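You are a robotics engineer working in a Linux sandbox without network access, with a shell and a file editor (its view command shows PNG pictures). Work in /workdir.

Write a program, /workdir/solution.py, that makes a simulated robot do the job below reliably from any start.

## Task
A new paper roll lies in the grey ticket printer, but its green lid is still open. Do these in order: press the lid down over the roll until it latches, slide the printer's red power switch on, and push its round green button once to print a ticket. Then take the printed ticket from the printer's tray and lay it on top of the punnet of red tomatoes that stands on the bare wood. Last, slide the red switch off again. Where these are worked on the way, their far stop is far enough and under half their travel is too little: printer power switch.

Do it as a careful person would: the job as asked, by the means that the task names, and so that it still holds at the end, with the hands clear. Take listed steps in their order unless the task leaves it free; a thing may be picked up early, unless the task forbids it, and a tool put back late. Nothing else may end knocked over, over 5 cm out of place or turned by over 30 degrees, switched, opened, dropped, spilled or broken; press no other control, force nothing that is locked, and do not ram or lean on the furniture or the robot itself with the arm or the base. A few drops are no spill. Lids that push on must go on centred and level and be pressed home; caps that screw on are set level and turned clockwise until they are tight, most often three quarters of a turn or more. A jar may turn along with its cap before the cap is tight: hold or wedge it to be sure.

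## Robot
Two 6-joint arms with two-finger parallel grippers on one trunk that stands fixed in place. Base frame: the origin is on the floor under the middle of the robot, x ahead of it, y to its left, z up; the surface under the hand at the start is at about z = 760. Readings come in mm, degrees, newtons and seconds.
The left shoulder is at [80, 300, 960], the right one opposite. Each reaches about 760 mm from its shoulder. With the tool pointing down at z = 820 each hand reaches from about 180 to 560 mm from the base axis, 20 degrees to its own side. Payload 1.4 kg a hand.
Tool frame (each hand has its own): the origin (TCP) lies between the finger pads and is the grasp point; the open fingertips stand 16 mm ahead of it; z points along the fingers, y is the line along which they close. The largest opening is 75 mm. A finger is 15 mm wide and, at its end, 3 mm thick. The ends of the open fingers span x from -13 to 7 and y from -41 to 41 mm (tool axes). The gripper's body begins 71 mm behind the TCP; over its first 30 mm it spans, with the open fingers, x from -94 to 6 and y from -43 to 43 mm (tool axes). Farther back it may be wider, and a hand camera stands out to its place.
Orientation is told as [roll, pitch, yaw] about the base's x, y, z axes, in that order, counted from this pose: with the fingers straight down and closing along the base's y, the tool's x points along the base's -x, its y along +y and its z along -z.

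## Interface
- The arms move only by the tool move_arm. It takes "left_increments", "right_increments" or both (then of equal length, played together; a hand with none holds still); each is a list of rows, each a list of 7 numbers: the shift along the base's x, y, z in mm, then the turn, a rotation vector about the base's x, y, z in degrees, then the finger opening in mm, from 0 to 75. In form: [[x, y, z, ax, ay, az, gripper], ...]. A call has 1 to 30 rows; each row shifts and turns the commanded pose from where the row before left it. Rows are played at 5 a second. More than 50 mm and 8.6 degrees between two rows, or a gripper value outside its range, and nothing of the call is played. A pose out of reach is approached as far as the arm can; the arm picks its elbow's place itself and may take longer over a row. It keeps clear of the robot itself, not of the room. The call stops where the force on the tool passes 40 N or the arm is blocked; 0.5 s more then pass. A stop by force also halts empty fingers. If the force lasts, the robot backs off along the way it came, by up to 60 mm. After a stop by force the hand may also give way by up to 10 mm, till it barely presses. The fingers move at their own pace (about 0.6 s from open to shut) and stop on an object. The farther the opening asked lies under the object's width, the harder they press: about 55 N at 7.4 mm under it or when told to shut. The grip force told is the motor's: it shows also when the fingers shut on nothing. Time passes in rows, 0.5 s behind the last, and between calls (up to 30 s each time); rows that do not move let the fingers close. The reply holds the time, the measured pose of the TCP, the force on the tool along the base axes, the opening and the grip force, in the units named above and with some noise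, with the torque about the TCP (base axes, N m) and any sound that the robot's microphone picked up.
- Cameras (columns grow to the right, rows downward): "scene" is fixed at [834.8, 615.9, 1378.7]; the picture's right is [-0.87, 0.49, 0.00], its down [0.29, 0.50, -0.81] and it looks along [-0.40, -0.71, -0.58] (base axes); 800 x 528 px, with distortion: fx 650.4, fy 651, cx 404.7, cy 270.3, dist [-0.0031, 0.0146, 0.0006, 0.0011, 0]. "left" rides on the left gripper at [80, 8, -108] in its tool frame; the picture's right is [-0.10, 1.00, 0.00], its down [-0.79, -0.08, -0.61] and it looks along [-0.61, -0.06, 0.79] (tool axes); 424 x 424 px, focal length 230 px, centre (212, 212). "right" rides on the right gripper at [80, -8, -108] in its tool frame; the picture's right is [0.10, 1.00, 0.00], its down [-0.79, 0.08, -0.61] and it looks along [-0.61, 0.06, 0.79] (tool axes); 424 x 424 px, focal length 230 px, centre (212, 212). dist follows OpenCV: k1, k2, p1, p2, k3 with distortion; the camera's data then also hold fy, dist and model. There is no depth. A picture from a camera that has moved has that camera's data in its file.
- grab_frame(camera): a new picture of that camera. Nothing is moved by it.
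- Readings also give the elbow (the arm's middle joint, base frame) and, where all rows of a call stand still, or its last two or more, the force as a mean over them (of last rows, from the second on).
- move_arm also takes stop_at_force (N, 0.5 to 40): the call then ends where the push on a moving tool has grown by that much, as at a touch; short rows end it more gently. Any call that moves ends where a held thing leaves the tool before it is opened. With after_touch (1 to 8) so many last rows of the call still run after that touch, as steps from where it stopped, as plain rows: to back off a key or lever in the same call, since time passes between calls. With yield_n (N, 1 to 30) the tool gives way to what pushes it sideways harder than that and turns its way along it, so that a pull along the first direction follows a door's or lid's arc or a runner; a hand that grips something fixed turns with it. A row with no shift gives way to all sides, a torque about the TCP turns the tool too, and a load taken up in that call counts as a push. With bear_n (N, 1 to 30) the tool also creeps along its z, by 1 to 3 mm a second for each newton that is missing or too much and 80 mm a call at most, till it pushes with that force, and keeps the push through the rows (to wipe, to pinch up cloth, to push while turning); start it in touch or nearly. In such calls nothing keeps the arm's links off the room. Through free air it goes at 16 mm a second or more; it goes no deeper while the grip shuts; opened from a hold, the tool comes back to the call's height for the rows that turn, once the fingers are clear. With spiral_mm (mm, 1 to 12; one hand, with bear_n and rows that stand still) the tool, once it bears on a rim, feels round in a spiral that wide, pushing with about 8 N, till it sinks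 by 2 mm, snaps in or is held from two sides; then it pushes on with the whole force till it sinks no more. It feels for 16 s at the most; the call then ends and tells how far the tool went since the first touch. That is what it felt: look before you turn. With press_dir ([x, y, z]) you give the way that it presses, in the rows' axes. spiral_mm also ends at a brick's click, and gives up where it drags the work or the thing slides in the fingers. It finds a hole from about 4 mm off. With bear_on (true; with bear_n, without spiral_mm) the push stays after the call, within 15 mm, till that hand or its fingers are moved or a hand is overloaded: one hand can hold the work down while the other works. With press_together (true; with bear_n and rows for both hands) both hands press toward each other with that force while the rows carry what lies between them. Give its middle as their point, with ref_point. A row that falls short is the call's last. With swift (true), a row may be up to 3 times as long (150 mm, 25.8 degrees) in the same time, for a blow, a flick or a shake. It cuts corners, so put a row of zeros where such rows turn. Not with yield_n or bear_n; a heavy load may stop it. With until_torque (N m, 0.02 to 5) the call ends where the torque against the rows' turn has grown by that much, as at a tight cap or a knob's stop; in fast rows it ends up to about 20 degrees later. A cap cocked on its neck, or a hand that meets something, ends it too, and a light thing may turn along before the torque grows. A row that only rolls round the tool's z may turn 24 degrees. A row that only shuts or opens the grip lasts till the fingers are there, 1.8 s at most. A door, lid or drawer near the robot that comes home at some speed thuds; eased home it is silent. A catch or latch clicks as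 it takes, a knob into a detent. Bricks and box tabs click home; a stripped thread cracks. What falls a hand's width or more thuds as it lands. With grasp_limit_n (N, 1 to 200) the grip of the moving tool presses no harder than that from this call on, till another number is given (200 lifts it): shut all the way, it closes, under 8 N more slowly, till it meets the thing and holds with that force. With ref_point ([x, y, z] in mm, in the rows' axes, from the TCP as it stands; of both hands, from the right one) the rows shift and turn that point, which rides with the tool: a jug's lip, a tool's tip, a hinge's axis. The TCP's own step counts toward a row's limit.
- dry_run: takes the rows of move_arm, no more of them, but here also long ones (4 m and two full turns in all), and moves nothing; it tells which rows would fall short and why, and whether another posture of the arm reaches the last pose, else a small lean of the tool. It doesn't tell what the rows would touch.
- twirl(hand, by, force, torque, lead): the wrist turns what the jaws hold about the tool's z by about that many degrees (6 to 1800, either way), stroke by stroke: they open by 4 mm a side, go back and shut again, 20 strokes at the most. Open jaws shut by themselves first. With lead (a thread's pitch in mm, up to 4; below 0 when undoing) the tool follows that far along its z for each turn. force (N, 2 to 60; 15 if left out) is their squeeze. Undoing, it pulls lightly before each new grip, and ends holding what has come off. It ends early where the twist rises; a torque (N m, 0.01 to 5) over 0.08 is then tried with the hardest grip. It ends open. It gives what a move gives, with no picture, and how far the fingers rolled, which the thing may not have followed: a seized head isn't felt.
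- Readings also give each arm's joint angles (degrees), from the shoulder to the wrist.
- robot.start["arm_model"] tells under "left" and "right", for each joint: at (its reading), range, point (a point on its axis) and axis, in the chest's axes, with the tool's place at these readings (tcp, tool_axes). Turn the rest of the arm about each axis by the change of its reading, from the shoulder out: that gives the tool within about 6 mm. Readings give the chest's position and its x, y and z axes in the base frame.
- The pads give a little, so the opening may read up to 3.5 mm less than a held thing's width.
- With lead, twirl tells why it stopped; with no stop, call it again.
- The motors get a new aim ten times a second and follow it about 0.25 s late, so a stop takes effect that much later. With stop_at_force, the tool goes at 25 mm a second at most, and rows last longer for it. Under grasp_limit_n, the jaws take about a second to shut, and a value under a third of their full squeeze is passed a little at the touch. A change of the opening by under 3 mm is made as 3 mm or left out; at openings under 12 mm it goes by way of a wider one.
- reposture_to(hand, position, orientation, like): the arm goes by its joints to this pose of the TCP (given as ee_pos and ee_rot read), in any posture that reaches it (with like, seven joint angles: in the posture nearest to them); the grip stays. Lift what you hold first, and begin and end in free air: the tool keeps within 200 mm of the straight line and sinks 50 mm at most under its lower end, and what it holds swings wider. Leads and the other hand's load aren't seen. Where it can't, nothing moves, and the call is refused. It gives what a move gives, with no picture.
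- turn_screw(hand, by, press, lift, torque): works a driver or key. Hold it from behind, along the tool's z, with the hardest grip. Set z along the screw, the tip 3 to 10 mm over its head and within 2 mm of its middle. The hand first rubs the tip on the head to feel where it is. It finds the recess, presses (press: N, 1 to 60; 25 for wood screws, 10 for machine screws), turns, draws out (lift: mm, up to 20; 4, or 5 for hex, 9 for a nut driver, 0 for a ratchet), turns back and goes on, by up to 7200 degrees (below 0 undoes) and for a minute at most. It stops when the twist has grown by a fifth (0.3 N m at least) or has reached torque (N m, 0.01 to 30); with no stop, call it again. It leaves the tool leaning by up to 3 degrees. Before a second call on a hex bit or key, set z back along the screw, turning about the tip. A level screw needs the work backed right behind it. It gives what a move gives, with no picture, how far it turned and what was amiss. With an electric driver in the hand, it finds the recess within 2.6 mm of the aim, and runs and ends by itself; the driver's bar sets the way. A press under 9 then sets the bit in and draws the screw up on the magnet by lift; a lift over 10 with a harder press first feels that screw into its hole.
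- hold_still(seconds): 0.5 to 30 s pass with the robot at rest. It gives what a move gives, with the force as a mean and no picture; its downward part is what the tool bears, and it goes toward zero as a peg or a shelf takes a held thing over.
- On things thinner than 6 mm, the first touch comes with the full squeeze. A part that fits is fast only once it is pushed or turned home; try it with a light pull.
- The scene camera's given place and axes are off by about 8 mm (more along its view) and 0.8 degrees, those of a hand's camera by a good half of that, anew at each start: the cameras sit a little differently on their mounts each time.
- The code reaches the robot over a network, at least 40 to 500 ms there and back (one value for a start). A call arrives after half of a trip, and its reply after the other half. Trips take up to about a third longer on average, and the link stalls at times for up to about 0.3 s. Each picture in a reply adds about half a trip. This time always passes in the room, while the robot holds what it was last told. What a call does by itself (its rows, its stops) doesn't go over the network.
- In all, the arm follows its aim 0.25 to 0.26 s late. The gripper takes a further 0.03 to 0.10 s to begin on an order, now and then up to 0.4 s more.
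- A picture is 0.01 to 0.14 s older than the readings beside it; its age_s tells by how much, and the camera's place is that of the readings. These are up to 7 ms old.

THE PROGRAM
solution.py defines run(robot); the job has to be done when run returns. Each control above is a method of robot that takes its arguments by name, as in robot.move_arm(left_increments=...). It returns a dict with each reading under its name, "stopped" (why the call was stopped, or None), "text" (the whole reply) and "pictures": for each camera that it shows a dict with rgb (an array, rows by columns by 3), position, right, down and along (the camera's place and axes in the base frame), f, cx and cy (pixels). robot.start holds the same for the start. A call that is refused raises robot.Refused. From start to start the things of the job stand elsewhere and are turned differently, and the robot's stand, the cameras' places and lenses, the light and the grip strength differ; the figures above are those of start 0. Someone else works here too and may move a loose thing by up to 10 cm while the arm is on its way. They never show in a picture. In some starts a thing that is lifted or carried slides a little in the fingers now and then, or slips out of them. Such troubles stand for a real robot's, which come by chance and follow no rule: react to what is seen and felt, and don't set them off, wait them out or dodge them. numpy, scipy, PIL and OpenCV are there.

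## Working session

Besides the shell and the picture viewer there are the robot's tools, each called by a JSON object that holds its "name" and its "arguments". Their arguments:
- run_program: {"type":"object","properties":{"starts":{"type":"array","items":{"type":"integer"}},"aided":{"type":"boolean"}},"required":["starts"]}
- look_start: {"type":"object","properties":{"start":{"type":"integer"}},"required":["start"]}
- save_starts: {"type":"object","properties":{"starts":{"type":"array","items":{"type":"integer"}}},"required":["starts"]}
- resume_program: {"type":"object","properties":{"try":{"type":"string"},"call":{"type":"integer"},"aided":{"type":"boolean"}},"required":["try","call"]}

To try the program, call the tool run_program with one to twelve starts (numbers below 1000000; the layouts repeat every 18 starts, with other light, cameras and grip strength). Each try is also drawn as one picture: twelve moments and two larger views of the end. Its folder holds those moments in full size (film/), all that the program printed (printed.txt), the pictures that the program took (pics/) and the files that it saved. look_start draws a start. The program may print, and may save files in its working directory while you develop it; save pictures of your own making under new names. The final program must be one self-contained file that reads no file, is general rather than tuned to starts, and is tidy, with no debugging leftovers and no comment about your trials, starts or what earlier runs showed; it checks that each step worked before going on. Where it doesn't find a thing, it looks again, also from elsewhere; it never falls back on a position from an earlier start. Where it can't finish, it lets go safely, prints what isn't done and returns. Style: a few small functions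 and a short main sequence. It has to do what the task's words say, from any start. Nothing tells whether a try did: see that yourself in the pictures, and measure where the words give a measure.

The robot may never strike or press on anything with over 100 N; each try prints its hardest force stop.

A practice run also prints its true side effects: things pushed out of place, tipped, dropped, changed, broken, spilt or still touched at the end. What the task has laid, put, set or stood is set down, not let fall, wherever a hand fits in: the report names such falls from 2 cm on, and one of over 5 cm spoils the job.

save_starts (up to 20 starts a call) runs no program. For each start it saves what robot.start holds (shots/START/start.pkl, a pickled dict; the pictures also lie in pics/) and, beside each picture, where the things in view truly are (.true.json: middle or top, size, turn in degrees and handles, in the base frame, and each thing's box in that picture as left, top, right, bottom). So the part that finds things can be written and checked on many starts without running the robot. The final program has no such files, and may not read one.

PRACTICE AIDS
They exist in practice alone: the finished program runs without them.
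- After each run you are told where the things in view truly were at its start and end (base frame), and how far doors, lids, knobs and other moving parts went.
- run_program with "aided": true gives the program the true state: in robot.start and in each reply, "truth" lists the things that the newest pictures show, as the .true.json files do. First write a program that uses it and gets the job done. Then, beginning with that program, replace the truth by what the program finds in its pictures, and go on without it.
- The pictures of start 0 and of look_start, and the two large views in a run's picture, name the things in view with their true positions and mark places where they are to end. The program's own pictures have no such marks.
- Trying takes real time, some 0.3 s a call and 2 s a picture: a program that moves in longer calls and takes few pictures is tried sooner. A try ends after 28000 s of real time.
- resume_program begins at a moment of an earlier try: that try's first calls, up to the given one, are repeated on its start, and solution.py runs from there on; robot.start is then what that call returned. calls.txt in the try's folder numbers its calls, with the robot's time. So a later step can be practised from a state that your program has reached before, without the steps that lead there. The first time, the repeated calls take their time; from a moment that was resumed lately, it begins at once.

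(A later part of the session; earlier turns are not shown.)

View /workdir/w/z.png

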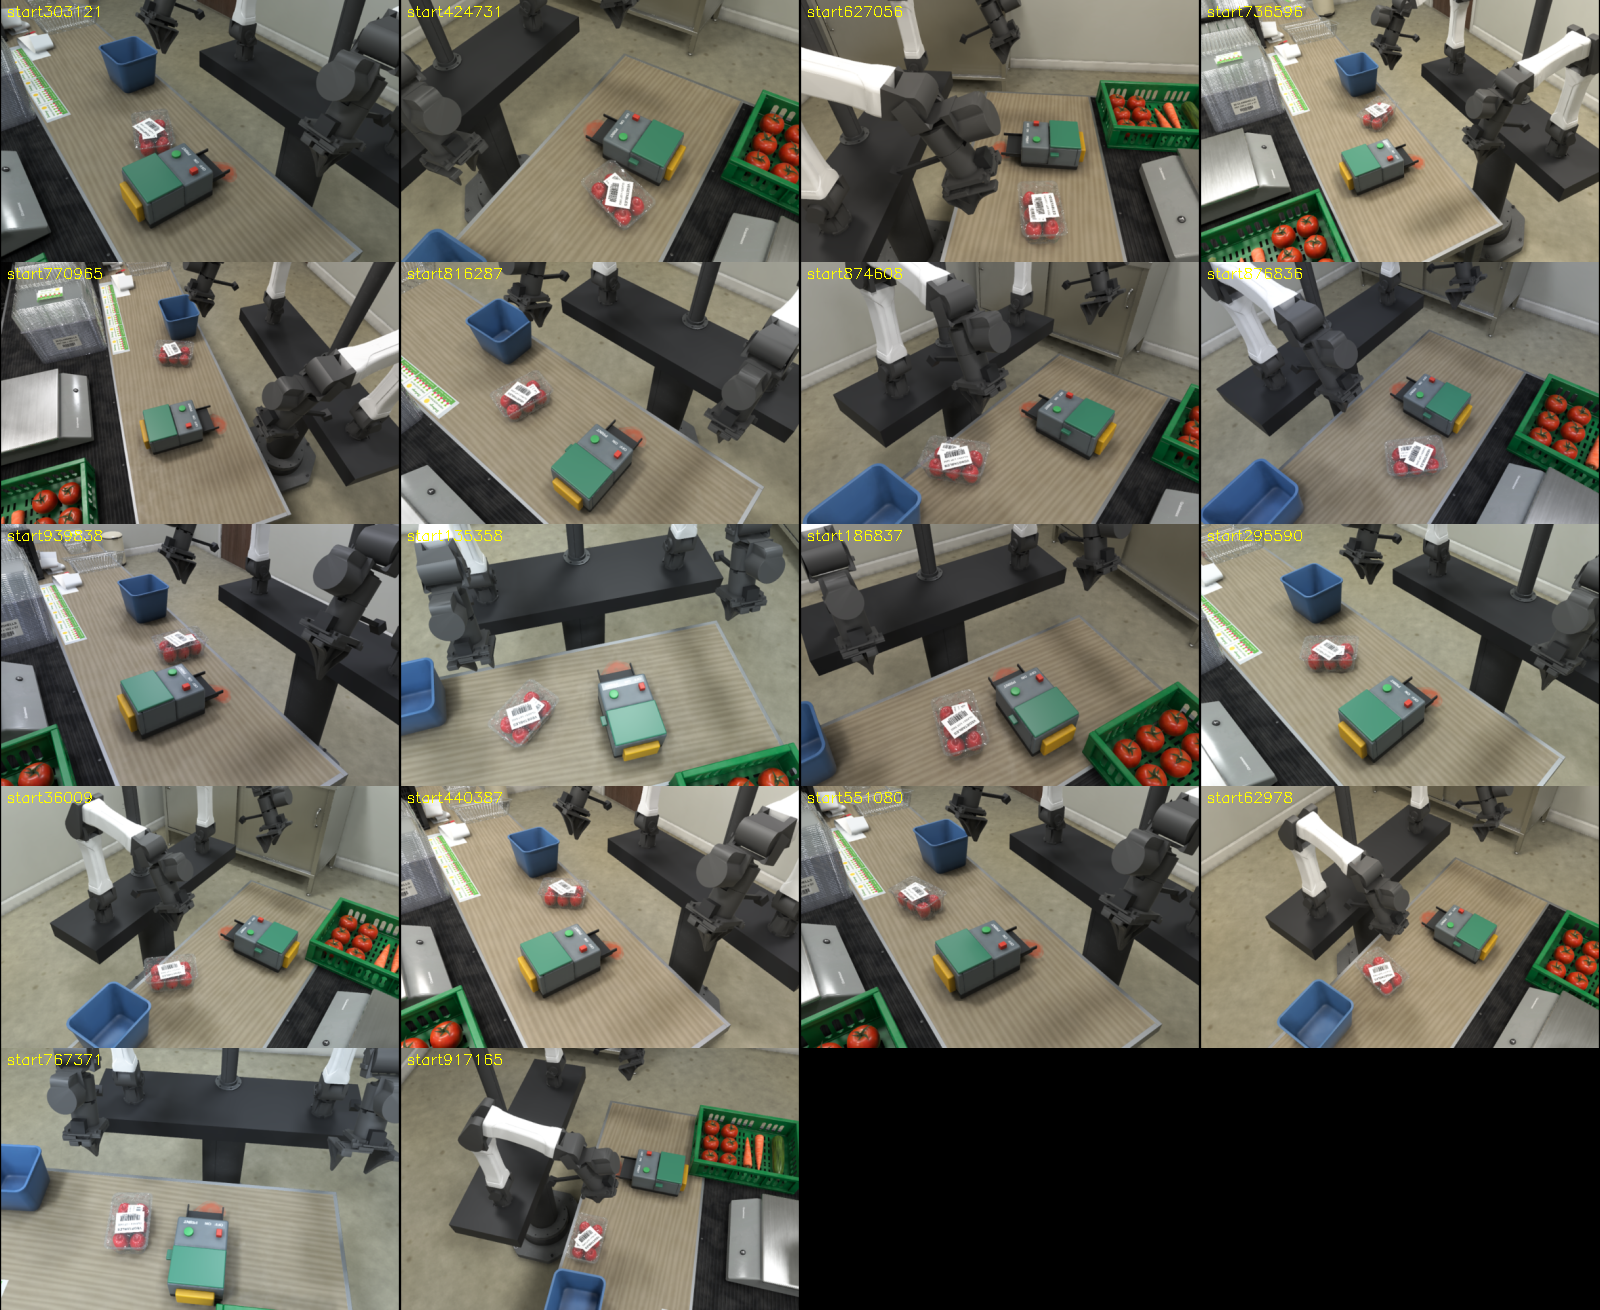

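```bash
cd /workdir && cmp solution.py w/final_v1.py && echo same && python3 -m py_compile solution.py && echo compiles && wc -l solution.py && grep -nE "open\(|pickle|truth|imwrite|\.save\(" solution.py; ls -d runs/023_* runs/024_* | wc -l; for d in runs/023_* runs/024_*; do echo "$d: $(tail -n 1 $d/printed.txt) | lines: $(wc -l < $d/printed.txt)"; done
```

```text
same
compiles
908 solution.py
18
runs/023_start303121: All done. | lines: 1
runs/023_start424731: All done. | lines: 1
runs/023_start627056: All done. | lines: 1
runs/023_start736596: All done. | lines: 1
runs/023_start770965: All done. | lines: 1
runs/023_start816287: All done. | lines: 1
runs/023_start874608: All done. | lines: 1
runs/023_start876836: All done. | lines: 1
runs/023_start939838: All done. | lines: 1
runs/024_start135358: All done. | lines: 1
runs/024_start186837: All done. | lines: 1
runs/024_start295590: All done. | lines: 1
runs/024_start36009: All done. | lines: 1
runs/024_start440387: All done. | lines: 1
runs/024_start551080: All done. | lines: 1
runs/024_start62978: All done. | lines: 1
runs/024_start767371: All done. | lines: 1
runs/024_start917165: All done. | lines: 1
```

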